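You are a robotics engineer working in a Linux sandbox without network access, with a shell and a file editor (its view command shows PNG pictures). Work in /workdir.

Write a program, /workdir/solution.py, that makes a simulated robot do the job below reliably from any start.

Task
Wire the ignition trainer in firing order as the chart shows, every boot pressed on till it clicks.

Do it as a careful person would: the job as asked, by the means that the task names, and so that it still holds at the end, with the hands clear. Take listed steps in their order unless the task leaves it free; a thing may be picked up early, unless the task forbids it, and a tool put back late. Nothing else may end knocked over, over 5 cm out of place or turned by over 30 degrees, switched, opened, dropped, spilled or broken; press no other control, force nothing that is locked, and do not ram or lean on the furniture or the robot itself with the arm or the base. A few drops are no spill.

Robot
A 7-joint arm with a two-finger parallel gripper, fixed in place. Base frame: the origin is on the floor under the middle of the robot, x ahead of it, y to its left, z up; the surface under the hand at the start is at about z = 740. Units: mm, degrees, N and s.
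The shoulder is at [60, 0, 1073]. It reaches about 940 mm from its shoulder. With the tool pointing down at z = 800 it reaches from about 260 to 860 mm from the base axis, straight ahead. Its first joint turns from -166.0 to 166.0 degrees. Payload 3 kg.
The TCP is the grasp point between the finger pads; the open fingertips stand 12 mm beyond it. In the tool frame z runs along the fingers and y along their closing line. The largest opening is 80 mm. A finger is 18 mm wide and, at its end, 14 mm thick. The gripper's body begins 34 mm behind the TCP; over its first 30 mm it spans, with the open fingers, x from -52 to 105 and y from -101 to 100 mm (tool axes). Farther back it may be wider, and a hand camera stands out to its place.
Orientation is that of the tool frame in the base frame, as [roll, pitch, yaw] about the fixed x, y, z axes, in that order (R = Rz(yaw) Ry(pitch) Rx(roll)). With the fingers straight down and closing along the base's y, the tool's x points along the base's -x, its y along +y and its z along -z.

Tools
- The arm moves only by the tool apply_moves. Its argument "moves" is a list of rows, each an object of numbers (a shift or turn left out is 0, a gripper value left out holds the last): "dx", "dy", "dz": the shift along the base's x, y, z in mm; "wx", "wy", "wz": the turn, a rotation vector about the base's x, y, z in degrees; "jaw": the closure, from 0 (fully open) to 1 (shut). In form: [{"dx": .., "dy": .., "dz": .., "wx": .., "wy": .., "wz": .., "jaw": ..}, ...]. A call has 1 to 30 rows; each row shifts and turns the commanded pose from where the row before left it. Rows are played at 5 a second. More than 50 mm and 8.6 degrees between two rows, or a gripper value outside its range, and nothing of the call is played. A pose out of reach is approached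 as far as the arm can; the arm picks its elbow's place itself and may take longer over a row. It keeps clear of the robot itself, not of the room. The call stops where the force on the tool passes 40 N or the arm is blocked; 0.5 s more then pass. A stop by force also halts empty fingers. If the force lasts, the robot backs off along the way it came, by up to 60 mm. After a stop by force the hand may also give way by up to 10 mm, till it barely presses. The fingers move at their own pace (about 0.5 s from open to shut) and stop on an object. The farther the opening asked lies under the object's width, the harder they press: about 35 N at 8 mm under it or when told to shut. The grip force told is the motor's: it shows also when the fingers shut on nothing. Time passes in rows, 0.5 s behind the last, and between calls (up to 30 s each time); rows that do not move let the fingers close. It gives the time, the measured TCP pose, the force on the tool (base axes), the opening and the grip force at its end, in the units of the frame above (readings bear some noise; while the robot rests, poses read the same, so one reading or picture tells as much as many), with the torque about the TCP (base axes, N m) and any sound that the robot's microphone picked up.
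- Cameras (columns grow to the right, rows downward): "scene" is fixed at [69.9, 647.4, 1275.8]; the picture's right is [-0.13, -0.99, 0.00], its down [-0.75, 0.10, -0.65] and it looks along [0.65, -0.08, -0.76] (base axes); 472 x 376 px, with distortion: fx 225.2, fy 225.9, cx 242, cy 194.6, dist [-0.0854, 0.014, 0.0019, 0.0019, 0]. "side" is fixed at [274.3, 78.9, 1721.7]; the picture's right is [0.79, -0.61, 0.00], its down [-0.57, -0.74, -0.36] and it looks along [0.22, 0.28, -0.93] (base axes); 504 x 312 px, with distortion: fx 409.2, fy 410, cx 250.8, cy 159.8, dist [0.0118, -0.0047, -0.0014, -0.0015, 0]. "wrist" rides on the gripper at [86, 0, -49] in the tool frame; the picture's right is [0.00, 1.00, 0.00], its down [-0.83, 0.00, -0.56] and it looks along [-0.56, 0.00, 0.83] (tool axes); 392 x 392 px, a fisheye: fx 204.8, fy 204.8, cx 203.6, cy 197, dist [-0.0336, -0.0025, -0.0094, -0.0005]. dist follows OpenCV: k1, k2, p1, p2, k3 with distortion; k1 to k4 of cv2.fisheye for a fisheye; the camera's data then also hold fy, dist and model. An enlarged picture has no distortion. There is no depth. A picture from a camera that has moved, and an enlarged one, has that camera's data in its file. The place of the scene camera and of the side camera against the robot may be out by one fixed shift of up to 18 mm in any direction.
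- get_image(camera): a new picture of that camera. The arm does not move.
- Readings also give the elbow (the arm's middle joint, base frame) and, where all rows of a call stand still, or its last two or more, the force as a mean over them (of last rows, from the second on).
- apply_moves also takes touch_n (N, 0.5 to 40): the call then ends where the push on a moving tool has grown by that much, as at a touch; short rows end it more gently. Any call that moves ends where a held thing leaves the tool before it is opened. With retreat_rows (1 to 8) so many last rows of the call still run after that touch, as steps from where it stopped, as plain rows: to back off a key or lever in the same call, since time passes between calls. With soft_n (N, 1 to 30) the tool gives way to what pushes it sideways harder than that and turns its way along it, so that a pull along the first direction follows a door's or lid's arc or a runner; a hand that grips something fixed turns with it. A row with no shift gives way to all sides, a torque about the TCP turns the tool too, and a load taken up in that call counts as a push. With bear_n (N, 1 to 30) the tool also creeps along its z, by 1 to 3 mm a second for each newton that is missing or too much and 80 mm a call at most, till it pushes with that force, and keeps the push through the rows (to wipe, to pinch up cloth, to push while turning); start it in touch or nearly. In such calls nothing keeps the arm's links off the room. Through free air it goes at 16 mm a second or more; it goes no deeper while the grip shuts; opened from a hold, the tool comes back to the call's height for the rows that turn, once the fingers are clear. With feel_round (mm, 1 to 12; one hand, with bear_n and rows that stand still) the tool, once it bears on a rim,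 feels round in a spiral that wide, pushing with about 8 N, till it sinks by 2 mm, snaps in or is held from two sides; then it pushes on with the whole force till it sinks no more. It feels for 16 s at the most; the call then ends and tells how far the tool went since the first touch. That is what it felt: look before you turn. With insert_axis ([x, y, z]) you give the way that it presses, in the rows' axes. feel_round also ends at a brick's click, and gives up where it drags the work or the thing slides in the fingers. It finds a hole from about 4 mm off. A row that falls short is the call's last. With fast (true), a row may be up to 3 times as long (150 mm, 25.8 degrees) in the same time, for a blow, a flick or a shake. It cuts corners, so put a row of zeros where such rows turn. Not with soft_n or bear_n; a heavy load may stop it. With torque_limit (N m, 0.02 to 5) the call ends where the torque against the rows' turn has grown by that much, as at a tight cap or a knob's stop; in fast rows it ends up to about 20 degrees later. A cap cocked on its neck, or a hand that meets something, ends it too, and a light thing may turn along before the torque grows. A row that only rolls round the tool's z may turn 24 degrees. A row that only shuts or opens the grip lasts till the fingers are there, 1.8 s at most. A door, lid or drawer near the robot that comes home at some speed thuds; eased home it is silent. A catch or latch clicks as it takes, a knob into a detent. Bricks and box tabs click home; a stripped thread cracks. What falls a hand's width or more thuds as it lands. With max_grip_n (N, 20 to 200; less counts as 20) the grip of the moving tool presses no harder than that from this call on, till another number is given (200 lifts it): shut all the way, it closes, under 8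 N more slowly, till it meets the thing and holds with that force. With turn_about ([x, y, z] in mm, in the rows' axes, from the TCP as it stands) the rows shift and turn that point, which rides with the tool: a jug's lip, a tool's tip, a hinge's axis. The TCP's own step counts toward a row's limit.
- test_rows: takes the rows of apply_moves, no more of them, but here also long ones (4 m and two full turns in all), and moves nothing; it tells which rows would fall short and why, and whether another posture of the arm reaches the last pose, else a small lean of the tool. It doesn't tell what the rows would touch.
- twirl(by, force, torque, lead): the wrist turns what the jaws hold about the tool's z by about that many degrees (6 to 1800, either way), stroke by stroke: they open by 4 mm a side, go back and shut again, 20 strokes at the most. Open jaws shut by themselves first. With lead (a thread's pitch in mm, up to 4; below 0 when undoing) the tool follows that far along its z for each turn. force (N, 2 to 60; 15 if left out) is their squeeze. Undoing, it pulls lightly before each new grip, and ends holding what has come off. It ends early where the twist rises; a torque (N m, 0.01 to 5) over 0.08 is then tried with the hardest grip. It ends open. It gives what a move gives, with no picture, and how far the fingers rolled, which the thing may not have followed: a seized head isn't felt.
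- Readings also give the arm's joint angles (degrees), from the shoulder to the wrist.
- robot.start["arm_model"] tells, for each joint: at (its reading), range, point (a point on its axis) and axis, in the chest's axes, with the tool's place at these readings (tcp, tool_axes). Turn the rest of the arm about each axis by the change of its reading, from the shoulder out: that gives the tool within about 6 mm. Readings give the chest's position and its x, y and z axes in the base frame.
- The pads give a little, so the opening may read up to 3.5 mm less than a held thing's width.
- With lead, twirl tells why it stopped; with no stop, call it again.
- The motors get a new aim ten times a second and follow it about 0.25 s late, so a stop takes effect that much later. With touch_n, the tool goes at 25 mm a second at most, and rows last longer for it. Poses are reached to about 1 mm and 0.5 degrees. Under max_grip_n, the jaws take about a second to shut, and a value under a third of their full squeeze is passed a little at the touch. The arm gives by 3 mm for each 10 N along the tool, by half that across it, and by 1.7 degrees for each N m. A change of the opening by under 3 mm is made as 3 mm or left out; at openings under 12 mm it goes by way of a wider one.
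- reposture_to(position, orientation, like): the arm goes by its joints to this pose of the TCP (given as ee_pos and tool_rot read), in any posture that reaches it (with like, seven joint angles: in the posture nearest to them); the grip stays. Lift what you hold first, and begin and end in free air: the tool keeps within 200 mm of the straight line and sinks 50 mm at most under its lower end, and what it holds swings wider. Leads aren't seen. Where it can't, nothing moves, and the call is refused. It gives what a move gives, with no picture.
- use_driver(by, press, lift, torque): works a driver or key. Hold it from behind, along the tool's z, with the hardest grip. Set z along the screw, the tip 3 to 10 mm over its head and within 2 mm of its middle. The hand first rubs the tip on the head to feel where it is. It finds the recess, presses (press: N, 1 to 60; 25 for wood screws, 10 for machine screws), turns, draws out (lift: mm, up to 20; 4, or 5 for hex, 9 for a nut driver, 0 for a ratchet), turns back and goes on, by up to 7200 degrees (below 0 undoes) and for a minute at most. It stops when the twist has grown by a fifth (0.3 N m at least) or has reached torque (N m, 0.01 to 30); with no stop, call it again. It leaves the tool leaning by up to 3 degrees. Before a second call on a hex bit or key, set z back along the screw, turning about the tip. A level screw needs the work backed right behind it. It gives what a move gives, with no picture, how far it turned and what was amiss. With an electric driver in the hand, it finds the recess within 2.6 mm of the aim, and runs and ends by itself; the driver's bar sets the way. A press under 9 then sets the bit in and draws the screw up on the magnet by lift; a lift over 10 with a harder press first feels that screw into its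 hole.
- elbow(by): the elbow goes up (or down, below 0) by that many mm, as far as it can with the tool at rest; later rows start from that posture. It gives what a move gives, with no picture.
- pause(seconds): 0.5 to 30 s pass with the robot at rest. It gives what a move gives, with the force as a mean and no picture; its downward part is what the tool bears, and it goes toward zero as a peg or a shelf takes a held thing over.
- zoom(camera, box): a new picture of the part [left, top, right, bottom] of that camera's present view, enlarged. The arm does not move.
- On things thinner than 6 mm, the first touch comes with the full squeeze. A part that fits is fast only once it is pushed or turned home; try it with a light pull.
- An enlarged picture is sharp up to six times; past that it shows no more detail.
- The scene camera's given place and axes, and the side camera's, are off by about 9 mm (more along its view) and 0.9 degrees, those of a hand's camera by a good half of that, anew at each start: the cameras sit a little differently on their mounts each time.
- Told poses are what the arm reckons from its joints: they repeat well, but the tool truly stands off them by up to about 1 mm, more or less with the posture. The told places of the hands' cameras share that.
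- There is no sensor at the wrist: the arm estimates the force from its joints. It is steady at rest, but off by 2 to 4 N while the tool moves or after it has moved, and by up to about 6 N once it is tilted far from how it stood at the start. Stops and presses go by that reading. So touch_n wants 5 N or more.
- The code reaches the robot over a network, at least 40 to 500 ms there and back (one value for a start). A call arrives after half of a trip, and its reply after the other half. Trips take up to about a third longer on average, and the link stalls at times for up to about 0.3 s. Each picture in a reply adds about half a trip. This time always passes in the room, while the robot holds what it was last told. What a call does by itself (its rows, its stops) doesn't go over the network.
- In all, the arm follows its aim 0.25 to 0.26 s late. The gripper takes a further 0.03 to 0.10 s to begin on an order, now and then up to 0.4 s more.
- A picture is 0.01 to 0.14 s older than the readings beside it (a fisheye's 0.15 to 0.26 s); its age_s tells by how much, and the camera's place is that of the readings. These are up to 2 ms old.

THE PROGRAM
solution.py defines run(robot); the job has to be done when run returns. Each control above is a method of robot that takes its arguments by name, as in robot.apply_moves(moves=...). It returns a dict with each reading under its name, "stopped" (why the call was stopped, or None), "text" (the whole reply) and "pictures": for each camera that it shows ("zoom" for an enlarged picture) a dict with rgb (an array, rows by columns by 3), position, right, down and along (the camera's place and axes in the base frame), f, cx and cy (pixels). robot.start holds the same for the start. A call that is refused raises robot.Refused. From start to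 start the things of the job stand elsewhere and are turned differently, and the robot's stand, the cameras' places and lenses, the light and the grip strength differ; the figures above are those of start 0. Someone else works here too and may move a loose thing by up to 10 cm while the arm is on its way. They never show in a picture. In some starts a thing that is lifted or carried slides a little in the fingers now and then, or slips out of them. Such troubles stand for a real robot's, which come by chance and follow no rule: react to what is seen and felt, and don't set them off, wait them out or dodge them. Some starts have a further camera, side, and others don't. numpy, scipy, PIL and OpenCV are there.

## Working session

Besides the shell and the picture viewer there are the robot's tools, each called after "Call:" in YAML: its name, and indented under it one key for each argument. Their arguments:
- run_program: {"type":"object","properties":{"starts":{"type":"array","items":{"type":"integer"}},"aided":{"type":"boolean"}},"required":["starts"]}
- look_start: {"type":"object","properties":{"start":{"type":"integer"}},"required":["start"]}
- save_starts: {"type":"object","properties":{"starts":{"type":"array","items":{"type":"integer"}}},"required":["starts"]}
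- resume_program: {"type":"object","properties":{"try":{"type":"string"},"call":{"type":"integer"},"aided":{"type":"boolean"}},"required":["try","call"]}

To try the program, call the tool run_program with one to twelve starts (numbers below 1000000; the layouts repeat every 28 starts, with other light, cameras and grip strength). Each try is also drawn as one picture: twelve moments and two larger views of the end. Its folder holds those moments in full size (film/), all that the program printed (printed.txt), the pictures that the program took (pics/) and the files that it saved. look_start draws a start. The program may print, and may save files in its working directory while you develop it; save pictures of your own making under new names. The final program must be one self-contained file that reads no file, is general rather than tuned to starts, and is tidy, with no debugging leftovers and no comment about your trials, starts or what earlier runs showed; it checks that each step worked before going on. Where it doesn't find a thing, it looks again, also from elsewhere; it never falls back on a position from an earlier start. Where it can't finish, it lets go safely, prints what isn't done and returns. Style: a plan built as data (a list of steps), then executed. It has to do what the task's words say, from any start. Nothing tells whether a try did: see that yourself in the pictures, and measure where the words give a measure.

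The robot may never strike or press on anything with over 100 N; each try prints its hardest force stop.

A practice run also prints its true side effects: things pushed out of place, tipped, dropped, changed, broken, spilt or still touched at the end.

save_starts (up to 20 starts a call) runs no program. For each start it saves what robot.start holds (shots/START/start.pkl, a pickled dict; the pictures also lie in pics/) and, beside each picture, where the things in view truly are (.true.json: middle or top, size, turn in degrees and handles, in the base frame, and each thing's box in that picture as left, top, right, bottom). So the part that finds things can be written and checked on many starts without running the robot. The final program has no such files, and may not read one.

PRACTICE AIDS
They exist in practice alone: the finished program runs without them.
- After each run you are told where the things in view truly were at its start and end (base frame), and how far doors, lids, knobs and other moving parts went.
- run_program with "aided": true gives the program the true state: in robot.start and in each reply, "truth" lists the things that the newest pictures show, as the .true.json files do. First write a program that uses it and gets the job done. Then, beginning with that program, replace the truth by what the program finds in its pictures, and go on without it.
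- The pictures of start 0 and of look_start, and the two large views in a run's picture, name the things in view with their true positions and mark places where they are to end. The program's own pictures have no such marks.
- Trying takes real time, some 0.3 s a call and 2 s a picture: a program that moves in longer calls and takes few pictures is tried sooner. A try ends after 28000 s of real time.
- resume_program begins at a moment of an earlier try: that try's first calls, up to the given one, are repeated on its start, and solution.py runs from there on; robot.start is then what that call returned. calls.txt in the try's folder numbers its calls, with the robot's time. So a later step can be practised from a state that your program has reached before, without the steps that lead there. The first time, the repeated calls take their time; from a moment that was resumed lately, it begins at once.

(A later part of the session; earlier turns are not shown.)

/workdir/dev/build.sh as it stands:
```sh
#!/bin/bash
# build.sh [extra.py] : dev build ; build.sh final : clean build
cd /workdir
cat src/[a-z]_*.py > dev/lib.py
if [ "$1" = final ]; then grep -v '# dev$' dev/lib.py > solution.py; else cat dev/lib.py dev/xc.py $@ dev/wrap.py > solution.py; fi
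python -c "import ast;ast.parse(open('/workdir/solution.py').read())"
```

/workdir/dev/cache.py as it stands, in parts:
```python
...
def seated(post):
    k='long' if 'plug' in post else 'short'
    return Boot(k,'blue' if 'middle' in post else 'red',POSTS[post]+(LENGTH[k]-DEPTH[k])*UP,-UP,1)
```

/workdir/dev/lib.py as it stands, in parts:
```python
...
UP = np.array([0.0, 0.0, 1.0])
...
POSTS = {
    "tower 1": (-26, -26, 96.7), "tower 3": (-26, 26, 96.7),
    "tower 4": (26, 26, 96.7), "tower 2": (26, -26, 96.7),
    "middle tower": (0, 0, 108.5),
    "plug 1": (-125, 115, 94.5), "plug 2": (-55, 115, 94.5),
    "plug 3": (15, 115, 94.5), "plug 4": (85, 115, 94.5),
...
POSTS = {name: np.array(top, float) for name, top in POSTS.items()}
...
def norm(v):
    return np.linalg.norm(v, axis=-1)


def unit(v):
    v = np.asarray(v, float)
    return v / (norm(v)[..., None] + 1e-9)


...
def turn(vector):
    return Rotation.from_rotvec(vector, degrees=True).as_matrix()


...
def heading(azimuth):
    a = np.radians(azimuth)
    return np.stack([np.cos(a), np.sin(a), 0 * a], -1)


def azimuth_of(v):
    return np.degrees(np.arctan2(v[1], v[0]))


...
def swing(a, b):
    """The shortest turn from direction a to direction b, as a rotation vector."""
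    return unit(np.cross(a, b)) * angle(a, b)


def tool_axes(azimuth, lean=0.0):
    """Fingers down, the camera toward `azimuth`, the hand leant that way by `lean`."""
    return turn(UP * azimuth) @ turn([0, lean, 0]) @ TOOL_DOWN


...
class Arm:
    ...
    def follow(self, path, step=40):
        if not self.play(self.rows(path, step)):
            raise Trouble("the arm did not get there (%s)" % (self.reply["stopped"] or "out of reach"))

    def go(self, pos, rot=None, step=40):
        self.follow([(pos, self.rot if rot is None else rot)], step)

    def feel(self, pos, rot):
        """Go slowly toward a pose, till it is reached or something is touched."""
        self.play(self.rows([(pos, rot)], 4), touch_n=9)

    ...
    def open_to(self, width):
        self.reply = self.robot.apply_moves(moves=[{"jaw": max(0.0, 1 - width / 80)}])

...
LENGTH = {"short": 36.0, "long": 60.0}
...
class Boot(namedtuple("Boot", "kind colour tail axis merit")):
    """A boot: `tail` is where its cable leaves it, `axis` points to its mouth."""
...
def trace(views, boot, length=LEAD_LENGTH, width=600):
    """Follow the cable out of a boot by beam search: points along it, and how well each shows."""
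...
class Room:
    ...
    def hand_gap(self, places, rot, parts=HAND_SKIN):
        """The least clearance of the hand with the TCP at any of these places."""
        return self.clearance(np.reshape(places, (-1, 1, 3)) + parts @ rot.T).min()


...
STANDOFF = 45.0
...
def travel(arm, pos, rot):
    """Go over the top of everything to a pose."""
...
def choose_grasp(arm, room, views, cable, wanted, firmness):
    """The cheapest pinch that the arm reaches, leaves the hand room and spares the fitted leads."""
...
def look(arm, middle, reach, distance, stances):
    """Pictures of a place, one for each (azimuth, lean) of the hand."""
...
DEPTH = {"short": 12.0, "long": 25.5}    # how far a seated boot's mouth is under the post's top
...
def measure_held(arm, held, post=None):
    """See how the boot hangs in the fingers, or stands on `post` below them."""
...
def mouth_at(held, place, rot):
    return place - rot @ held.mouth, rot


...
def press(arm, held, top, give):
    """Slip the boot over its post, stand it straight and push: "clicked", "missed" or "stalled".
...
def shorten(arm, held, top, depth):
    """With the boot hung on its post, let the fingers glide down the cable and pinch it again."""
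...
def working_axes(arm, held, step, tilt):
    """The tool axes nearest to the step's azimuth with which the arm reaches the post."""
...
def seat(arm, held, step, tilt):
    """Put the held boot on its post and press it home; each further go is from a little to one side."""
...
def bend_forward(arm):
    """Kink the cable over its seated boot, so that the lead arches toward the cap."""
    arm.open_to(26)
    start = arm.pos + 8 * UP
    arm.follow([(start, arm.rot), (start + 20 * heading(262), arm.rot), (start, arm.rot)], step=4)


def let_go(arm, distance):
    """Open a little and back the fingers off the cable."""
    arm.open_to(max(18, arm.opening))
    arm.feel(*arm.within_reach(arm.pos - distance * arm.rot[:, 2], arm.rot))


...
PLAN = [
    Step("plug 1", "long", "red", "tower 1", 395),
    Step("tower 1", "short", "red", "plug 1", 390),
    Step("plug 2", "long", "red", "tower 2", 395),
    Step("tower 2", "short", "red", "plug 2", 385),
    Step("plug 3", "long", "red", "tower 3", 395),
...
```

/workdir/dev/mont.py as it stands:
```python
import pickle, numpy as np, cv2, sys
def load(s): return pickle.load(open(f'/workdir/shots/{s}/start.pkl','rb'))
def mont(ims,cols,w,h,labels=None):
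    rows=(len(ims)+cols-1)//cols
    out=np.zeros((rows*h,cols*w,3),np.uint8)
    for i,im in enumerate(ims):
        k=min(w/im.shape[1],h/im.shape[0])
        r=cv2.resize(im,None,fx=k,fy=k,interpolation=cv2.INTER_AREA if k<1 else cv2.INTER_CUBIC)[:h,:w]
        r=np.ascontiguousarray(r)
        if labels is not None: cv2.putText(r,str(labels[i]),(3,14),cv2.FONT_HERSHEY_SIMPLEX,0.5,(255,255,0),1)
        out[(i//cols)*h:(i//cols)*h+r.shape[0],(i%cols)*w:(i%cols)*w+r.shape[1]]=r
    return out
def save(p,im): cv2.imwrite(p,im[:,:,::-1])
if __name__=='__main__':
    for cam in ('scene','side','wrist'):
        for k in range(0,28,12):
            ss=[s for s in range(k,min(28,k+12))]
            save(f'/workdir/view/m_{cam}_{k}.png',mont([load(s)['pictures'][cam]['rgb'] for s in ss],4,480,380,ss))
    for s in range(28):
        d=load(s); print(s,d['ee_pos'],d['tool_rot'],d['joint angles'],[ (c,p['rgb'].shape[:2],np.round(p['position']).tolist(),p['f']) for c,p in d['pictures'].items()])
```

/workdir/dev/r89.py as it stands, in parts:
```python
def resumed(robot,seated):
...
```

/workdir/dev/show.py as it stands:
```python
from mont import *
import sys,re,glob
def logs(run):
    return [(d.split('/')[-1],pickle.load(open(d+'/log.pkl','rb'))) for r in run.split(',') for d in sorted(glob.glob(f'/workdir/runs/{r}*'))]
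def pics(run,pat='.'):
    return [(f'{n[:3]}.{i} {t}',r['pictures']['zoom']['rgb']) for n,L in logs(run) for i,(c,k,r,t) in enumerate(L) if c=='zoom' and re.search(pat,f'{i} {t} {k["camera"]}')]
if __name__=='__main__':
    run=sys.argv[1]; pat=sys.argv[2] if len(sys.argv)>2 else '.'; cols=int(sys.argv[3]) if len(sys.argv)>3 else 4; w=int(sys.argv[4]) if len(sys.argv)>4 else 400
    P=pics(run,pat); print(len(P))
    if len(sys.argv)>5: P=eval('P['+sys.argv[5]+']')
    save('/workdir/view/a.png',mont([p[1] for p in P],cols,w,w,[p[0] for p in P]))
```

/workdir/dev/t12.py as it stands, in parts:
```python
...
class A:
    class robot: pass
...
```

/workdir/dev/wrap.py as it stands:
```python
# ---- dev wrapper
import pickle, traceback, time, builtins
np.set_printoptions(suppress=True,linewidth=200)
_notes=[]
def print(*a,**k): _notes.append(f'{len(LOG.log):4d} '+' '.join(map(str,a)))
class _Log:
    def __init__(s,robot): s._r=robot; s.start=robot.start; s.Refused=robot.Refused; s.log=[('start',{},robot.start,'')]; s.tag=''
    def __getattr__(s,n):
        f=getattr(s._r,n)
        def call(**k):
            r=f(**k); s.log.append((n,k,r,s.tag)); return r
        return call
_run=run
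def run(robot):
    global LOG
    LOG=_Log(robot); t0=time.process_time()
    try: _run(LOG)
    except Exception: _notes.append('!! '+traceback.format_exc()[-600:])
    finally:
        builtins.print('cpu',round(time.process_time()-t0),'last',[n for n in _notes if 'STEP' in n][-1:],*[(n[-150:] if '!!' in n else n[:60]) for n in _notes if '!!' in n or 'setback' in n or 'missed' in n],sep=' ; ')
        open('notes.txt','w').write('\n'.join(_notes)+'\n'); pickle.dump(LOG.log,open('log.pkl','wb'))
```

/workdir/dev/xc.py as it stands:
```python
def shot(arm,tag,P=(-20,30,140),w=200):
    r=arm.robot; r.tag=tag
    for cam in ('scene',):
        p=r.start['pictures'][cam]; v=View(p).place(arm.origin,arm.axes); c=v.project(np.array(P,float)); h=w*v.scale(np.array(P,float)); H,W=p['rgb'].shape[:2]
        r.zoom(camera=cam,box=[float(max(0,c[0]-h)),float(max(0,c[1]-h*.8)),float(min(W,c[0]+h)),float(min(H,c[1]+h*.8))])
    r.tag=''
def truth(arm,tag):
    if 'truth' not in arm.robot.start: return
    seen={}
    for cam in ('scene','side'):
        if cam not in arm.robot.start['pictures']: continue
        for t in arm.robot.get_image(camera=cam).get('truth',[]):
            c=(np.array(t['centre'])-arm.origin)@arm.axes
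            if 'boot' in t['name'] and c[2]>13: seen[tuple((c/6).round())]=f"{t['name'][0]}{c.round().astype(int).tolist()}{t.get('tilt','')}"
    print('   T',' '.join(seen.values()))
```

View /workdir/view/a.png

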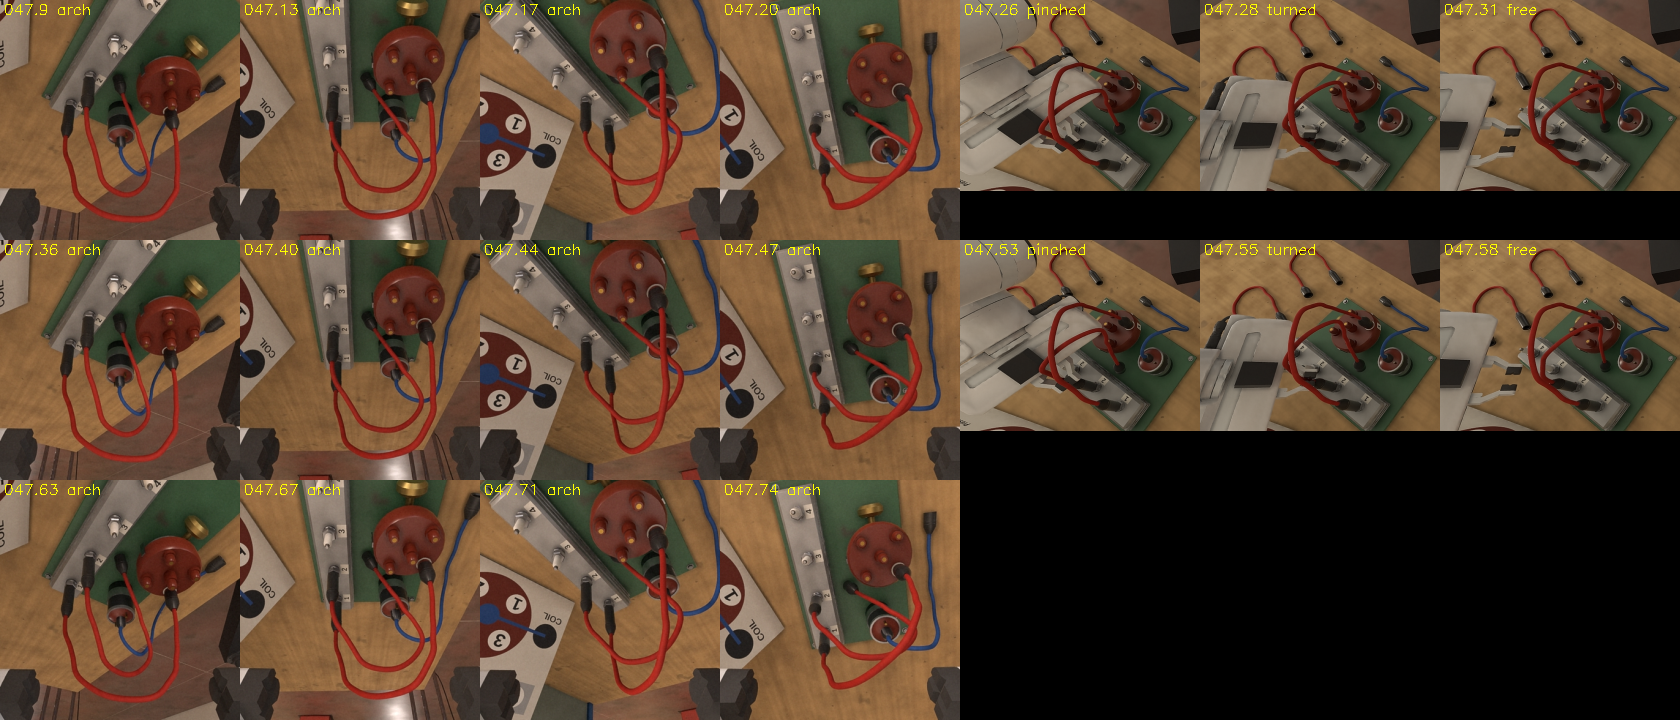

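```bash
cd /workdir && cat > dev/x11.py <<'EOF'
def arch(arm,room,step):
    anchor=room.seated[step.partner]; arm.robot.tag='arch'
    views = look(arm, anchor.tail + [20, -45, 10], 145, 290, np.array([(395, 12), (360, 12), (325, 12), (350, -15)]))
    arm.robot.tag=''
    cable, showing = trace(views, anchor)
    print('arch',round(azimuth_of(cable[50]-cable[0])%360),cable[::10].round().tolist(),cable[-1].round())
    try: choose_grasp(arm, room, views, cable[::-1], heading(0), 0.25)
    except Trouble as e: print(e)
    return cable
def run(robot):
    arm,room=resumed(robot,2); step=PLAN[2]; top=POSTS[step.post]
    held=Boot('long','red',np.array([12.5,0,18.6]),unit([0.87,-0.03,0.5]),1)
    shot(arm,'start')
    for d in (3,-11,-19):
        arm.follow([mouth_at(held, top + d * UP, arm.rot)], step=3)
    print(arm.force); shot(arm,'in')
    held=shorten(arm,held,top,17)
    print(press(arm,held,top,10)); shot(arm,'pressed')
    room.seated[step.post] = Boot(step.kind, step.colour, top + (LENGTH[step.kind] - DEPTH[step.kind]) * UP, -UP, 1)
    bend_forward(arm); shot(arm,'bent'); let_go(arm,50); shot(arm,'free')
    arch(arm,room,PLAN[3])
EOF
dev/build.sh dev/r89.py dev/x11.py; grep -h "arch \[" runs/046_*/notes.txt | awk 'NR%1==0' | cut -c1-60 | head -50 | column -c 200
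```

```text
bash: column: command not found
```

Call:
resume_program:
  try: "046_start28089"
  call: 174

```text
start 28089: the program ran to its end; ended at 328 s after 49 calls; force stops 0; side effects: none; picture: runs/048_start28089/film.png
truly, at the start (base frame, mm): plug lead middle [-19.0, 612.0, 745.0]; long boot middle [56.0, 522.0, 749.0], turned 63.0 degrees; short boot middle [90.0, 599.0, 751.0], turned -154.0 degrees; plug lead middle [479.0, 107.0, 745.0]; long boot middle [388.0, 180.0, 749.0], turned -173.0 degrees; short boot middle [464.0, 215.0, 751.0], turned 37.0 degrees; plug lead middle [184.0, 770.0, 745.0]; long boot middle [169.0, 653.0, 749.0], turned 16.0 degrees; short boot middle [249.0, 682.0, 751.0], turned 159.0 degrees; plug lead middle [608.0, 226.0, 745.0]; long boot middle [515.0, 297.0, 749.0], turned -171.0 degrees; short boot middle [590.0, 334.0, 751.0], turned 39.0 degrees; coil lead middle [167.0, 422.0, 805.0]; short boot middle [236.0, 307.0, 751.0], turned 41.0 degrees
truly, at the end (base frame, mm): plug lead middle [271.0, 478.0, 942.0]; long boot middle [280.0, 569.0, 840.0], turned 172.0 degrees; short boot middle [252.0, 402.0, 843.0], turned -179.0 degrees; plug lead middle [479.0, 107.0, 745.0]; long boot middle [388.0, 180.0, 749.0], turned -173.0 degrees; short boot middle [464.0, 215.0, 751.0], turned 37.0 degrees; plug lead middle [293.0, 464.0, 905.0]; long boot middle [329.0, 520.0, 840.0], turned 144.0 degrees; short boot middle [296.0, 470.0, 780.0], turned 144.0 degrees; plug lead middle [608.0, 226.0, 745.0]; long boot middle [515.0, 297.0, 749.0], turned -171.0 degrees; short boot middle [590.0, 334.0, 751.0], turned 39.0 degrees; coil lead middle [167.0, 422.0, 805.0]; short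 boot middle [236.0, 307.0, 751.0], turned 41.0 degrees; chart middle [575.0, 616.0, 873.0], turned -29.0 degrees
cpu ; 5 ; last ; []
```

```bash
cd /workdir && cat runs/048_start28089/notes.txt | cut -c1-330; python dev/show.py 048_start28089 '(start|in|hung|slid|pressed|bent|free|arch) ' 6 280
```

```text
   9 [-2.47254927 -4.88021517  6.8       ]
  18   held [10.5  1.2 11.2] [0.97 0.19 0.16] 0.5 [-52.6 117.2  81.2] 10
  19     10.9 [-3.3 -4.  -1.9] 5.9 
  20     13.8 [-3.4 -3.9 -0.2] 5.9 
  21     15.4 [-3.4 -5.   3.5] 5.9 
  22     18.0 [-3.9 -5.5  4.6] 5.9 
  23     19.3 [-3.5 -6.   8.4] 5.9 
  24     20.5 [-3.6 -6.1 13. ] 5.9 
  25     21.4 [-3.6 -6.5 17.3] 5.9 
  26     25.8 [-3.2 -6.3 15. ] 5.9 snap
  27 clicked
  50 arch 282 [[-56.0, 114.0, 128.0], [-51.0, 105.0, 166.0], [-46.0, 88.0, 202.0], [-42.0, 62.0, 229.0], [-35.0, 23.0, 225.0], [-31.0, -3.0, 197.0], [-31.0, 5.0, 159.0], [-33.0, 22.0, 123.0], [-38.0, 36.0, 86.0]] [-43.  45.  60.]
  50   grasp [-31.  14. 141.] side [0.98 0.16 0.07] y [ 0.17 -0.9  -0.41] 88.0 45 24 (10, 7, 2, -8, 161) 100
11
```

View /workdir/view/a.png

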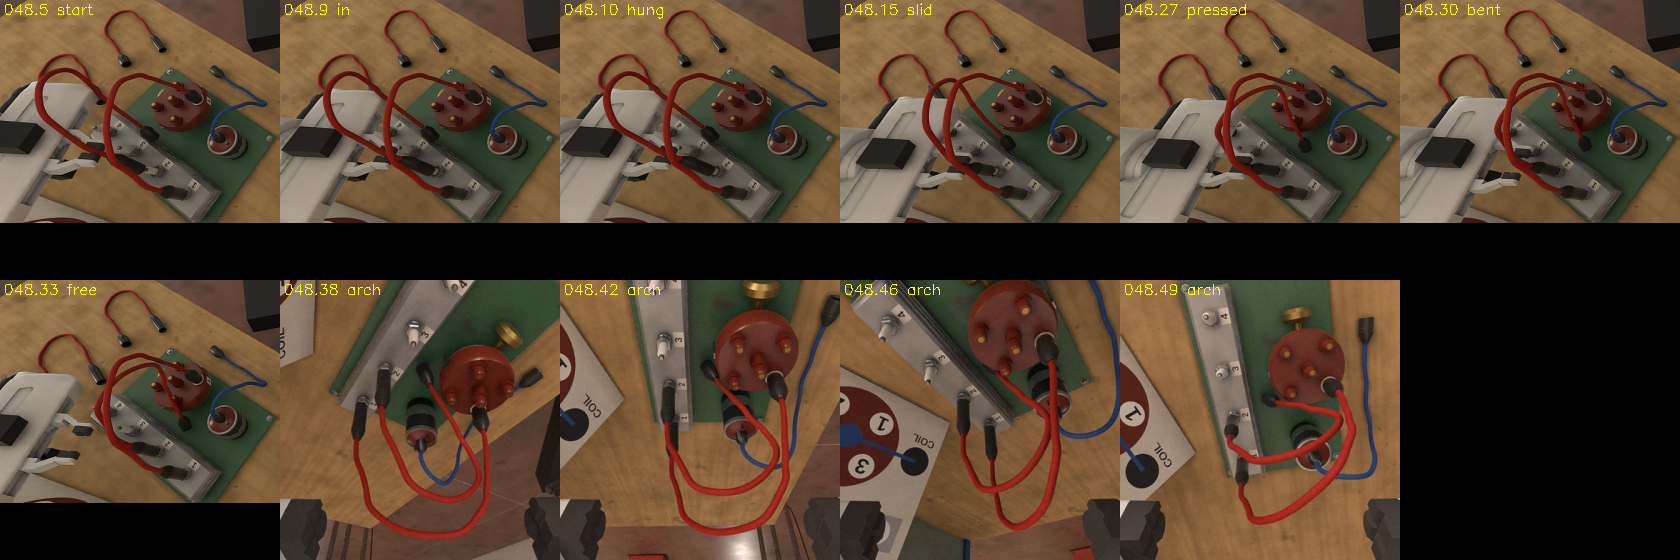

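```bash
cd /workdir && cat > dev/x10.py <<'EOF'
def arch(arm,room,step):
    anchor=room.seated[step.partner]; arm.robot.tag='arch'
    views = look(arm, anchor.tail + [20, -45, 10], 145, 290, np.array([(395, 12), (360, 12), (325, 12), (350, -15)]))
    arm.robot.tag=''
    cable, showing = trace(views, anchor)
    print('arch',round(azimuth_of(cable[50]-cable[0])%360),cable[::10].round().tolist(),cable[-1].round())
    try: choose_grasp(arm, room, views, cable[::-1], heading(0), 0.25)
    except Trouble as e: print(e)
    return cable
def run(robot):
    arm,room=resumed(robot,3); step=PLAN[3]
    cable=arch(arm,room,step)
    for k in range(2):
        P=cable[5]; a0=395; tail=cable[0]
        want=unit(UP+0.25*heading(320))
        sw=1.6*swing(cable[12]-cable[0],want); print('swing',sw,norm(sw))
        rot=tool_axes(a0,38)
        arm.open_to(26)
        travel(arm,P+STANDOFF*heading(a0),rot)
        arm.feel(P,rot); arm.open_to(0); print(arm.opening,arm.force); shot(arm,'pinched')
        arm.follow([(tail+turn(sw*f)@(P-tail),turn(sw*f)@rot) for f in (0.33,0.67,1)]); print(arm.opening,arm.force,arm.reply.get('heard')); shot(arm,'turned')
        let_go(arm,50); shot(arm,'free')
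        cable=arch(arm,room,step)
EOF
dev/build.sh dev/r89.py dev/x10.py; python - <<'EOF'
import glob,re
for f in sorted(glob.glob('/workdir/runs/04[56]_*/notes.txt')):
    L=open(f).read().split('\n'); out=[]
    for i,l in enumerate(L):
        m=re.search(r'arch \[([^\]]*)\] (\d+)',l)
        if m:
            g=L[i+1].split('y [')[1].split(']')[1].split() if 'grasp' in L[i+1] else ['?']*9
            out.append(f"{[int(float(x)) for x in m[1].split()]} {m[2]} r{g[0][:-2]} c{g[-1]}".ljust(34))
    print(f.split('/')[-2][9:].ljust(7),*out[:4])
EOF
```

```text
1101    [-92, 55, 62] 302 r80 c86          [-26, 53, 59] 295 r80 c85          [70, 71, 59] 323 r20 c43           [131, 67, 62] 315 r16 c21         
1202    [-84, 57, 59] 306 r96 c98          [-25, 55, 56] 299 r88 c88          [60, 64, 56] 312 r20 c33           [122, 53, 55] 300 r16 c18         
12345   [-81, 65, 61] 314 r80 c96          [-28, 54, 60] 295 r80 c84          [65, 70, 60] 317 r20 c33           [131, 66, 57] 312 r16 c18         
1303    [-83, 60, 60] 309 r80 c85          [-12, 61, 57] 312 r80 c83          [68, 70, 55] 319 r20 c47           [133, 64, 58] 312 r16 c21         
1404    [-97, 52, 59] 296 r80 c88          [-14, 60, 62] 308 r72 c76          [68, 70, 59] 319 r20 c39           [135, 71, 55] 319 r16 c20         
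1505    [-96, 50, 61] 297 r72 c84          [-37, 47, 62] 287 r88 c90          [38, 50, 61] 291 r20 c28           [98, 46, 56] 279 r16 c16          
1606    [-93, 52, 61] 297 r72 c86          [-28, 53, 59] 295 r88 c89          [48, 53, 56] 297 r20 c23           [129, 63, 60] 310 r16 c19         
1707    [-94, 53, 57] 299 r80 c92          [-11, 63, 57] 313 r80 c83          [65, 68, 60] 317 r20 c36           [137, 72, 60] 319 r16 c19         
1808    [-79, 61, 64] 313 r80 c85          [-10, 62, 60] 312 r72 c79          [69, 68, 57] 319 r20 c39           [123, 57, 58] 302 r16 c19         
198     [-96, 54, 59] 296 r80 c88          [-19, 58, 56] 302 r80 c85          [66, 70, 57] 318 r20 c42           [126, 58, 57] 305 r16 c16         
250019  [-96, 50, 58] 297 r80 c89          [-10, 61, 60] 312 r80 c79          [67, 66, 55] 319 r32 c44           [135, 65, 58] 316 r16 c20         
714     [-95, 54, 61] 298 r72 c85          [-2, 66, 60] 321 r56 c76           [64, 68, 58] 317 r32 c45           [135, 70, 59] 319 r16 c21         
28000   [-87, 57, 60] 305 r88 c89          [-27, 52, 61] 296 r88 c88          [65, 65, 62] 314 r20 c28           [135, 66, 58] 316 r16 c21         
28029   [-87, 55, 60] 304 r80 c86          [-28, 51, 60] 296 r80 c84          [68, 69, 58] 320 r20 c41           [137, 70, 58] 319 r16 c21         
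28059   [-88, 55, 59] 303 r88 c92          [-29, 51, 59] 295 r80 c84          [68, 69, 59] 318 r20 c42           [122, 56, 57] 302 r16 c15         
28089   [-84, 58, 59] 308 r88 c95          [-64, 44, 48] 258 r88 c158         [-65, 44, 48] 255 r88 c162         [-65, 45, 45] 255 r104 c155       
28118   [-92, 56, 58] 301 r88 c92          [-10, 62, 60] 312 r80 c79          [69, 69, 55] 320 r20 c43           [138, 70, 58] 320 r16 c20         
28148   [-93, 55, 60] 300 r72 c87          [-26, 54, 59] 297 r72 c85          [67, 70, 55] 319 r20 c48           [131, 65, 56] 313 r16 c20         
28179   [-88, 56, 57] 303 r88 c88          [-25, 56, 55] 299 r80 c87          [59, 63, 56] 310 r20 c32           [91, 43, 59] 274 r16 c19          
28208   [-93, 53, 57] 299 r80 c93          [-34, 50, 59] 289 r96 c92          [53, 57, 59] 303 r20 c18           [112, 50, 55] 293 r16 c16         
28237   [-90, 56, 60] 302 r88 c88          [-26, 55, 59] 298 r72 c86          [56, 60, 59] 307 r20 c32           [122, 57, 54] 304 r20 c21         
28269   [-90, 55, 57] 301 r80 c88          [-24, 55, 59] 298 r80 c88          [66, 66, 58] 315 r20 c30           [128, 58, 58] 306 r16 c16         
28298   [-82, 60, 58] 309 r96 c98          [-23, 55, 60] 299 r80 c84          [66, 68, 58] 317 r20 c34           [138, 71, 54] 320 r16 c20         
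28327   [-95, 53, 59] 299 r80 c88          [-25, 55, 61] 299 r80 c82          [64, 69, 57] 318 r32 c43           [121, 55, 58] 302 r16 c18         
```

Call:
resume_program:
  try: "046_start28089"
  call: 214

```text
start 28089: the program ran to its end; ended at 441 s after 75 calls; force stops 0; side effects: none; picture: runs/049_start28089/film.png
truly, at the start (base frame, mm): plug lead middle [-19.0, 612.0, 745.0]; long boot middle [56.0, 522.0, 749.0], turned 63.0 degrees; short boot middle [90.0, 599.0, 751.0], turned -154.0 degrees; plug lead middle [479.0, 107.0, 745.0]; long boot middle [388.0, 180.0, 749.0], turned -173.0 degrees; short boot middle [464.0, 215.0, 751.0], turned 37.0 degrees; plug lead middle [184.0, 770.0, 745.0]; long boot middle [169.0, 653.0, 749.0], turned 16.0 degrees; short boot middle [249.0, 682.0, 751.0], turned 159.0 degrees; plug lead middle [608.0, 226.0, 745.0]; long boot middle [515.0, 297.0, 749.0], turned -171.0 degrees; short boot middle [590.0, 334.0, 751.0], turned 39.0 degrees; coil lead middle [167.0, 422.0, 805.0]; short boot middle [236.0, 307.0, 751.0], turned 41.0 degrees
truly, at the end (base frame, mm): plug lead middle [271.0, 478.0, 942.0]; long boot middle [280.0, 569.0, 840.0], turned 172.0 degrees; short boot middle [252.0, 402.0, 843.0], turned -179.0 degrees; plug lead middle [479.0, 107.0, 745.0]; long boot middle [388.0, 180.0, 749.0], turned -173.0 degrees; short boot middle [464.0, 215.0, 751.0], turned 37.0 degrees; plug lead middle [281.0, 473.0, 899.0]; long boot middle [331.0, 520.0, 839.0], turned 141.0 degrees; short boot middle [290.0, 476.0, 773.0], turned 135.0 degrees; plug lead middle [608.0, 226.0, 745.0]; long boot middle [515.0, 297.0, 749.0], turned -171.0 degrees; short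 boot middle [590.0, 334.0, 751.0], turned 39.0 degrees; coil lead middle [167.0, 422.0, 805.0]; short boot middle [236.0, 307.0, 751.0], turned 41.0 degrees; chart middle [575.0, 616.0, 873.0], turned -29.0 degrees
cpu ; 26 ; last ; []
```

```bash
cd /workdir && cat runs/049_start28089/notes.txt | cut -c1-330; python dev/show.py 049_start28089 '(arch|pinched|turned|free)' 7 240
```

```text
  21 arch 258 [[-55.0, 114.0, 128.0], [-60.0, 103.0, 165.0], [-68.0, 81.0, 198.0], [-80.0, 52.0, 219.0], [-85.0, 14.0, 211.0], [-81.0, -11.0, 181.0], [-73.0, 0.0, 145.0], [-67.0, 18.0, 109.0], [-65.0, 33.0, 73.0]] [-63.  45.  47.]
  21   grasp [-68.  10. 128.] side [0.76 0.53 0.38] y [ 0.64 -0.73 -0.24] 88.0 45 24 (13, -9, 5, -14, 126) 154
  21 swing [-14.2344029   29.73671456   7.50464423] 33.811390145758864
  26 5.9 [ 0.01457329 -0.90508984 -1.18      ]
  28 5.9 [-5.51415228 -2.68963281 -2.2       ] None
  48 arch 267 [[-54.0, 115.0, 128.0], [-52.0, 105.0, 166.0], [-58.0, 84.0, 199.0], [-63.0, 54.0, 223.0], [-65.0, 16.0, 215.0], [-60.0, -9.0, 186.0], [-55.0, 2.0, 148.0], [-52.0, 19.0, 112.0], [-51.0, 36.0, 76.0]] [-52.  46.  50.]
  48   grasp [-51.  18. 116.] side [0.86 0.43 0.27] y [ 0.5  -0.8  -0.33] 72.0 45 24 (6, -9, 2, -6, 137) 145
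  48 swing [-13.05943103  15.92609757   5.06030069] 21.208393760280824
  53 5.9 [-2.37547431 -0.84965982 -1.61      ]
  55 5.9 [-7.91885401 -1.55940734 -1.        ] None
  73   reposture [ 33.   0.  31. 115. -14.  72. -56.] [ 65.   0.  -1. 115. -14.  72. -56.]
  76 arch 268 [[-54.0, 115.0, 130.0], [-51.0, 105.0, 169.0], [-56.0, 84.0, 202.0], [-62.0, 54.0, 224.0], [-64.0, 16.0, 215.0], [-58.0, -8.0, 184.0], [-55.0, 4.0, 147.0], [-52.0, 21.0, 111.0], [-52.0, 37.0, 75.0]] [-53.  47.  48.]
  76   grasp [-52.  16. 122.] side [0.86 0.42 0.29] y [ 0.5  -0.82 -0.29] 80.0 45 24 (8, -10, 1, -7, 133) 143
18
```

View /workdir/view/a.png

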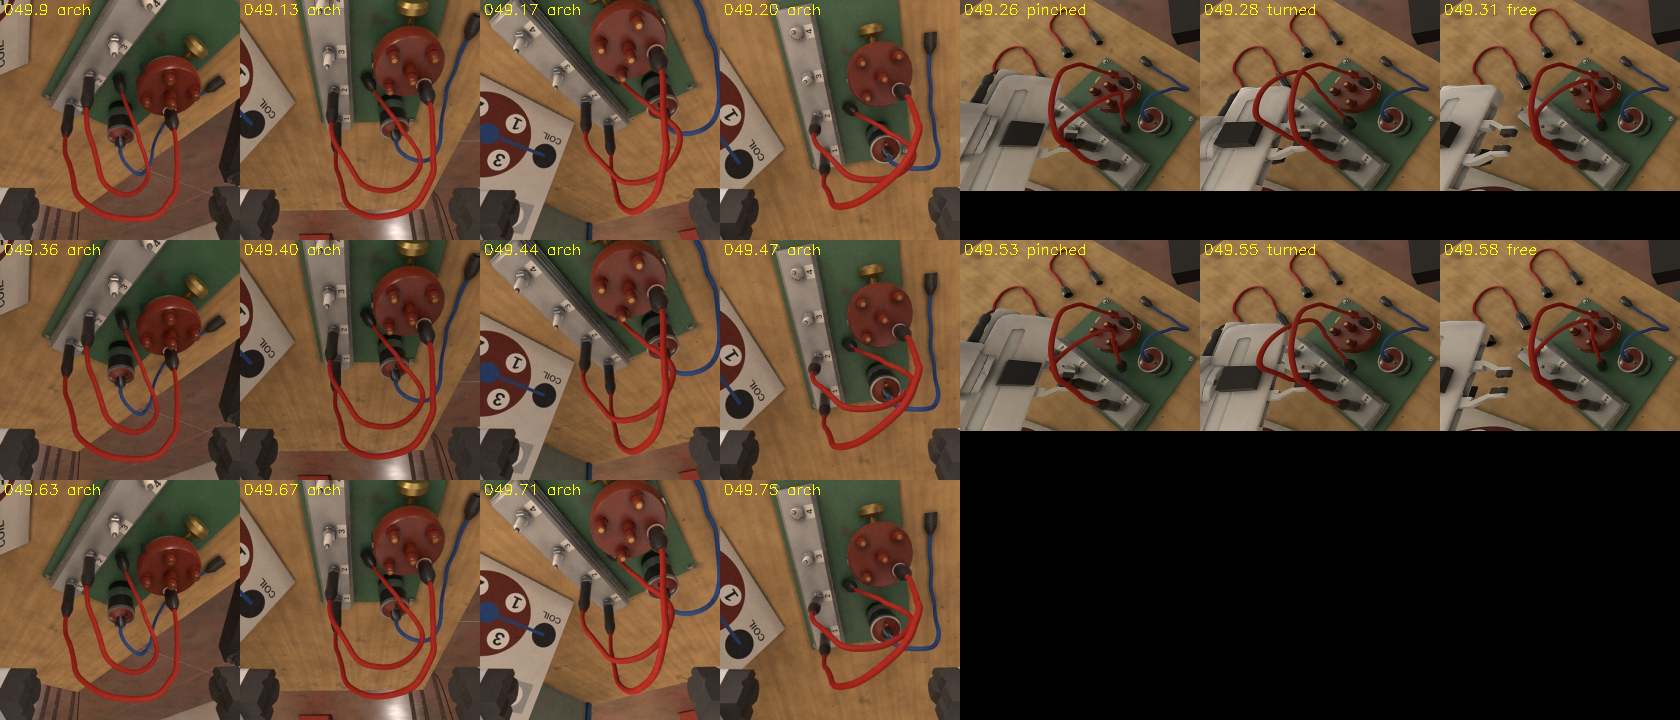

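```bash
cd /workdir && cat > dev/x11.py <<'EOF'
def arch(arm,room,step):
    anchor=room.seated[step.partner]; arm.robot.tag='arch'
    views = look(arm, anchor.tail + [20, -45, 10], 145, 290, np.array([(395, 12), (360, 12), (325, 12), (350, -15)]))
    arm.robot.tag=''
    cable, showing = trace(views, anchor)
    print('arch',round(azimuth_of(cable[50]-cable[0])%360),cable[::10].round().tolist(),cable[-1].round())
    try: choose_grasp(arm, room, views, cable[::-1], heading(0), 0.25)
    except Trouble as e: print(e)
    return cable
def run(robot):
    arm,room=resumed(robot,2); step=PLAN[2]; top=POSTS[step.post]
    held=Boot('long','red',np.array([5.5,-0.6,22.3]),unit([0.94,0.21,0.26]),1)
    shot(arm,'start')
    held=shorten(arm,held,top,22.5)
    arm.go(arm.pos+45*UP,step=10); print(arm.force); shot(arm,'up')
    held=measure_held(arm,held)
    rot=working_axes(arm,held,step,(11,8))[1]
    arm.follow([mouth_at(held,top+100*UP,rot)],step=20); shot(arm,'up')
    seat(arm,held,step,(11,8)); shot(arm,'pressed')
    room.seated[step.post] = Boot(step.kind, step.colour, top + (LENGTH[step.kind] - DEPTH[step.kind]) * UP, -UP, 1)
    bend_forward(arm); shot(arm,'bent'); let_go(arm,50); shot(arm,'free')
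    arch(arm,room,PLAN[3])
EOF
dev/build.sh dev/r89.py dev/x11.py
```

```text
(no output)
```

Call:
resume_program:
  try: "046_start28089"
  call: 187

```text
start 28089: the program ran to its end; ended at 360 s after 60 calls; force stops 0; side effects: none; picture: runs/050_start28089/film.png
truly, at the start (base frame, mm): plug lead middle [-19.0, 612.0, 745.0]; long boot middle [56.0, 522.0, 749.0], turned 63.0 degrees; short boot middle [90.0, 599.0, 751.0], turned -154.0 degrees; plug lead middle [479.0, 107.0, 745.0]; long boot middle [388.0, 180.0, 749.0], turned -173.0 degrees; short boot middle [464.0, 215.0, 751.0], turned 37.0 degrees; plug lead middle [184.0, 770.0, 745.0]; long boot middle [169.0, 653.0, 749.0], turned 16.0 degrees; short boot middle [249.0, 682.0, 751.0], turned 159.0 degrees; plug lead middle [608.0, 226.0, 745.0]; long boot middle [515.0, 297.0, 749.0], turned -171.0 degrees; short boot middle [590.0, 334.0, 751.0], turned 39.0 degrees; coil lead middle [167.0, 422.0, 805.0]; short boot middle [236.0, 307.0, 751.0], turned 41.0 degrees
truly, at the end (base frame, mm): plug lead middle [271.0, 478.0, 942.0]; long boot middle [280.0, 569.0, 840.0], turned 172.0 degrees; short boot middle [252.0, 402.0, 843.0], turned -179.0 degrees; plug lead middle [479.0, 107.0, 745.0]; long boot middle [388.0, 180.0, 749.0], turned -173.0 degrees; short boot middle [464.0, 215.0, 751.0], turned 37.0 degrees; plug lead middle [278.0, 468.0, 894.0]; long boot middle [330.0, 520.0, 840.0], turned 149.0 degrees; short boot middle [298.0, 474.0, 769.0], turned 140.0 degrees; plug lead middle [608.0, 226.0, 745.0]; long boot middle [515.0, 297.0, 749.0], turned -171.0 degrees; short boot middle [590.0, 334.0, 751.0], turned 39.0 degrees;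 coil lead middle [167.0, 422.0, 805.0]; short boot middle [236.0, 307.0, 751.0], turned 41.0 degrees; chart middle [575.0, 616.0, 873.0], turned -29.0 degrees
cpu ; 11 ; last ; []
```

```bash
cd /workdir && cat runs/050_start28089/notes.txt | cut -c1-330; python dev/show.py 050_start28089 '(start|in|hung|slid|pressed|bent|free|arch|up) ' 6 280
```

```text
  14   held [13.   0.9  7.8] [0.93 0.22 0.3 ] 0.48 [-55.2 113.5  72.7] 3
  15 [-3.53337774 -4.52716708 -3.        ]
  18   held [13.1 -0.1  7.3] [0.94 0.06 0.35] 0.54 [-62.8 122.1 118.3] 6
  18   azimuth 395
  22   held [12.9 -0.1  8.1] [0.96 0.05 0.29] 0.53 [-52.9 116.9 193.9] 13
  22   azimuth 395
  25   held [12.8 -0.1  8.2] [0.96 0.05 0.29] 0.55 [-54.8 114.6 115.1] 14
  28   held [12.7 -0.2  8. ] [0.96 0.05 0.28] 0.55 [-54.6 115.1 103.4] 13
  30     11.0 [-3.2 -3.9 -2. ] 5.9 
  31     12.8 [-3.5 -4.   0.7] 5.9 
  32     14.9 [-3.4 -3.9  3.2] 5.9 
  33     17.9 [-3.7 -4.3  3.5] 5.9 
  34     19.6 [-3.9 -4.1  6.1] 5.9 
  35     20.9 [-3.2 -4.4 10.2] 5.9 
  36     21.9 [-2.1 -4.6 15.2] 5.9 
  37     25.1 [-2.1 -4.7 15.8] 5.9 snap
  61 arch 269 [[-55.0, 114.0, 128.0], [-54.0, 101.0, 165.0], [-59.0, 77.0, 196.0], [-65.0, 46.0, 217.0], [-66.0, 7.0, 207.0], [-57.0, -17.0, 178.0], [-49.0, -4.0, 142.0], [-46.0, 16.0, 108.0], [-46.0, 35.0, 73.0]] [-46.  49.  49.]
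  61   grasp [-48.   7. 126.] side [0.64 0.64 0.42] y [ 0.76 -0.58 -0.28] 88.0 45 24 (10, -9, 2, -11, 137) 151
12
```

View /workdir/view/a.png

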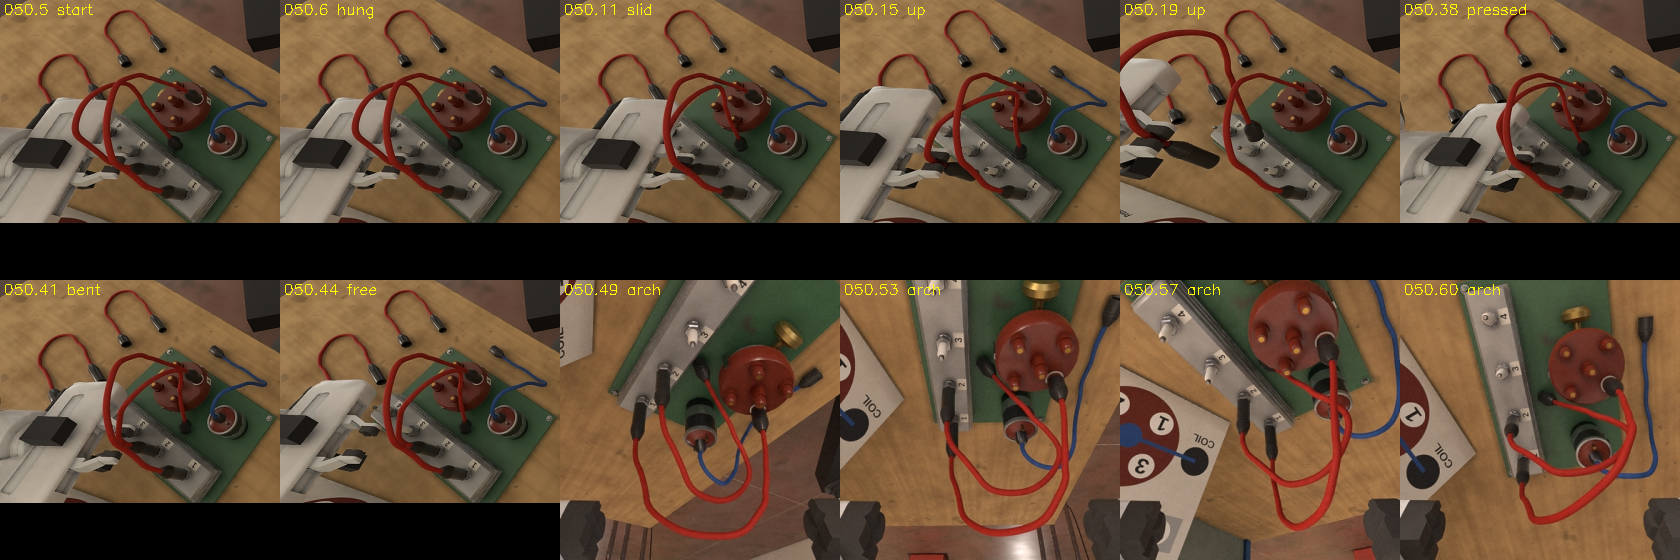

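```bash
cd /workdir && cat > dev/x10.py <<'EOF'
def arch(arm,room,step):
    anchor=room.seated[step.partner]; arm.robot.tag='arch'
    views = look(arm, anchor.tail + [20, -45, 10], 145, 290, np.array([(395, 12), (360, 12), (325, 12), (350, -15)]))
    arm.robot.tag=''
    cable, showing = trace(views, anchor)
    print('arch',round(azimuth_of(cable[50]-cable[0])%360),cable[::10].round().tolist(),cable[-1].round())
    try: choose_grasp(arm, room, views, cable[::-1], heading(0), 0.25)
    except Trouble as e: print(e)
    return cable
def run(robot):
    arm,room=resumed(robot,3); step=PLAN[3]
    cable=arch(arm,room,step)
    for k in range(3):
        P=cable[5]; a0=395; tail=cable[0]+4*UP
        want=unit(UP+0.3*heading(325))
        sw=48*unit(swing(cable[12]-cable[0],want)); print('swing',sw,norm(sw))
        rot=tool_axes(a0,26)
        arm.open_to(26)
        travel(arm,P+STANDOFF*heading(a0),rot)
        arm.feel(P,rot); arm.open_to(0); print(arm.opening,arm.force); shot(arm,'pinched')
        for f in (0.33,0.67,1):
            arm.follow([(tail+turn(sw*f)@(P-tail),turn(sw*f)@rot)]); print(arm.opening,arm.force,arm.reply.get('heard'),room.hand_gap(arm.pos,arm.rot))
        shot(arm,'turned')
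        let_go(arm,50); shot(arm,'free')
        cable=arch(arm,room,step)
EOF
dev/build.sh dev/r89.py dev/x10.py
```

```text
(no output)
```

Call:
resume_program:
  try: "046_start28089"
  call: 214

```text
start 28089: the program ran to its end; ended at 492 s after 109 calls; force stops 0; side effects: none; picture: runs/051_start28089/film.png
truly, at the start (base frame, mm): plug lead middle [-19.0, 612.0, 745.0]; long boot middle [56.0, 522.0, 749.0], turned 63.0 degrees; short boot middle [90.0, 599.0, 751.0], turned -154.0 degrees; plug lead middle [479.0, 107.0, 745.0]; long boot middle [388.0, 180.0, 749.0], turned -173.0 degrees; short boot middle [464.0, 215.0, 751.0], turned 37.0 degrees; plug lead middle [184.0, 770.0, 745.0]; long boot middle [169.0, 653.0, 749.0], turned 16.0 degrees; short boot middle [249.0, 682.0, 751.0], turned 159.0 degrees; plug lead middle [608.0, 226.0, 745.0]; long boot middle [515.0, 297.0, 749.0], turned -171.0 degrees; short boot middle [590.0, 334.0, 751.0], turned 39.0 degrees; coil lead middle [167.0, 422.0, 805.0]; short boot middle [236.0, 307.0, 751.0], turned 41.0 degrees
truly, at the end (base frame, mm): plug lead middle [271.0, 478.0, 942.0]; long boot middle [280.0, 569.0, 840.0], turned 172.0 degrees; short boot middle [252.0, 402.0, 843.0], turned -179.0 degrees; plug lead middle [479.0, 107.0, 745.0]; long boot middle [388.0, 180.0, 749.0], turned -173.0 degrees; short boot middle [464.0, 215.0, 751.0], turned 37.0 degrees; plug lead middle [291.0, 457.0, 892.0]; long boot middle [330.0, 520.0, 839.0], turned 141.0 degrees; short boot middle [301.0, 479.0, 769.0], turned 137.0 degrees; plug lead middle [608.0, 226.0, 745.0]; long boot middle [515.0, 297.0, 749.0], turned -171.0 degrees; short boot middle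 [590.0, 334.0, 751.0], turned 39.0 degrees; coil lead middle [167.0, 422.0, 805.0]; short boot middle [236.0, 307.0, 751.0], turned 41.0 degrees; chart middle [575.0, 616.0, 873.0], turned -29.0 degrees
cpu ; 29 ; last ; []
```

```bash
cd /workdir && cat runs/051_start28089/notes.txt | cut -c1-330; python dev/show.py 051_start28089 '(pinched|turned|free)' 6 270
```

```text
  21 arch 259 [[-55.0, 114.0, 128.0], [-57.0, 103.0, 166.0], [-68.0, 82.0, 198.0], [-78.0, 52.0, 220.0], [-81.0, 14.0, 212.0], [-80.0, -10.0, 181.0], [-75.0, -2.0, 144.0], [-67.0, 17.0, 110.0], [-64.0, 34.0, 73.0]] [-63.  45.  48.]
  21   grasp [-67.  16. 114.] side [0.63 0.65 0.42] y [ 0.75 -0.64 -0.15] 72.0 45 24 (9, -14, 11, -13, 125) 157
  21 swing [-19.69436648  42.07392866  12.07958839] 47.9999999975671
  26 5.9 [-0.50242639  0.79879142 -1.33      ]
  28 5.9 [-3.39438164  0.56406853 -1.3       ] None 27.600064664610272
  29 5.9 [-4.7369749  -1.34575955 -1.4       ] None 26.816816651294715
  30 5.9 [-6.92924146 -0.85182906 -2.4       ] None 20.402133922009284
  50 arch 269 [[-54.0, 114.0, 130.0], [-50.0, 103.0, 169.0], [-54.0, 82.0, 202.0], [-57.0, 51.0, 225.0], [-59.0, 13.0, 215.0], [-56.0, -11.0, 184.0], [-51.0, 1.0, 147.0], [-49.0, 18.0, 111.0], [-51.0, 34.0, 75.0]] [-50.  45.  49.]
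  50   grasp [-48.  17. 115.] side [0.77 0.59 0.26] y [ 0.63 -0.77 -0.1 ] 72.0 45 29 (8, -15, 5, 2, 136) 150
  50 swing [-30.65976542  34.39473931  13.45290646] 47.99999999613177
  55 5.9 [-2.04399983  0.96776272 -1.08      ]
  57 5.9 [-5.23400431  2.96735554 -0.8       ] None 30.218877060895373
  58 5.9 [-7.49600471  1.41064291 -0.9       ] None 30.219850808314625
  59 5.9 [-7.70837251  1.90551655 -2.        ] None 10.255145560640326
  73   reposture [ 28. -22.  21. 140.  21.  54. -64.] [ 50. -21.   0. 141.  11.  52. -56.]
  80 arch 288 [[-54.0, 114.0, 128.0], [-44.0, 112.0, 166.0], [-39.0, 100.0, 204.0], [-32.0, 78.0, 234.0], [-26.0, 39.0, 232.0], [-20.0, 11.0, 206.0], [-21.0, 17.0, 168.0], [-24.0, 32.0, 131.0], [-30.0, 46.0, 94.0]] [-33.  55.  68.]
  80   grasp [-24.  34. 127.] side [ 0.98  0.2  -0.03] y [ 0.17 -0.92 -0.34] 64.0 45 24 (7, 7, 13, 6, 165) 80
  80 swing [44.62727431 15.61567408 -8.27992209] 47.99999999052678
  85 5.9 [-1.75348315 -0.29782017 -0.69      ]
  87 5.9 [-1.97956192 -0.70804985 -0.1       ] None 35.63693661135281
  88 5.9 [-1.83793848 -1.1322465   0.2       ] None 15.531348337818528
  89 5.9 [-0.06932963 -2.89917116  2.3       ] None 2.5007244659246943
  95   reposture [ -74.  -21.  114.  102.   29.   79. -138.] [  48.   10.    1.  104.   10.   73. -125.]
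 110 arch 281 [[-54.0, 114.0, 128.0], [-43.0, 101.0, 164.0], [-36.0, 77.0, 195.0], [-31.0, 45.0, 217.0], [-31.0, 8.0, 207.0], [-29.0, -15.0, 175.0], [-33.0, -2.0, 139.0], [-34.0, 20.0, 106.0], [-40.0, 40.0, 72.0]] [-44.  54.  48.]
 110   grasp [-34.  44.  87.] side [0.34 0.84 0.42] y [ 0.93 -0.22 -0.31] 40.0 45 24 (5, -13, 1, 4, 114) 147
9
```

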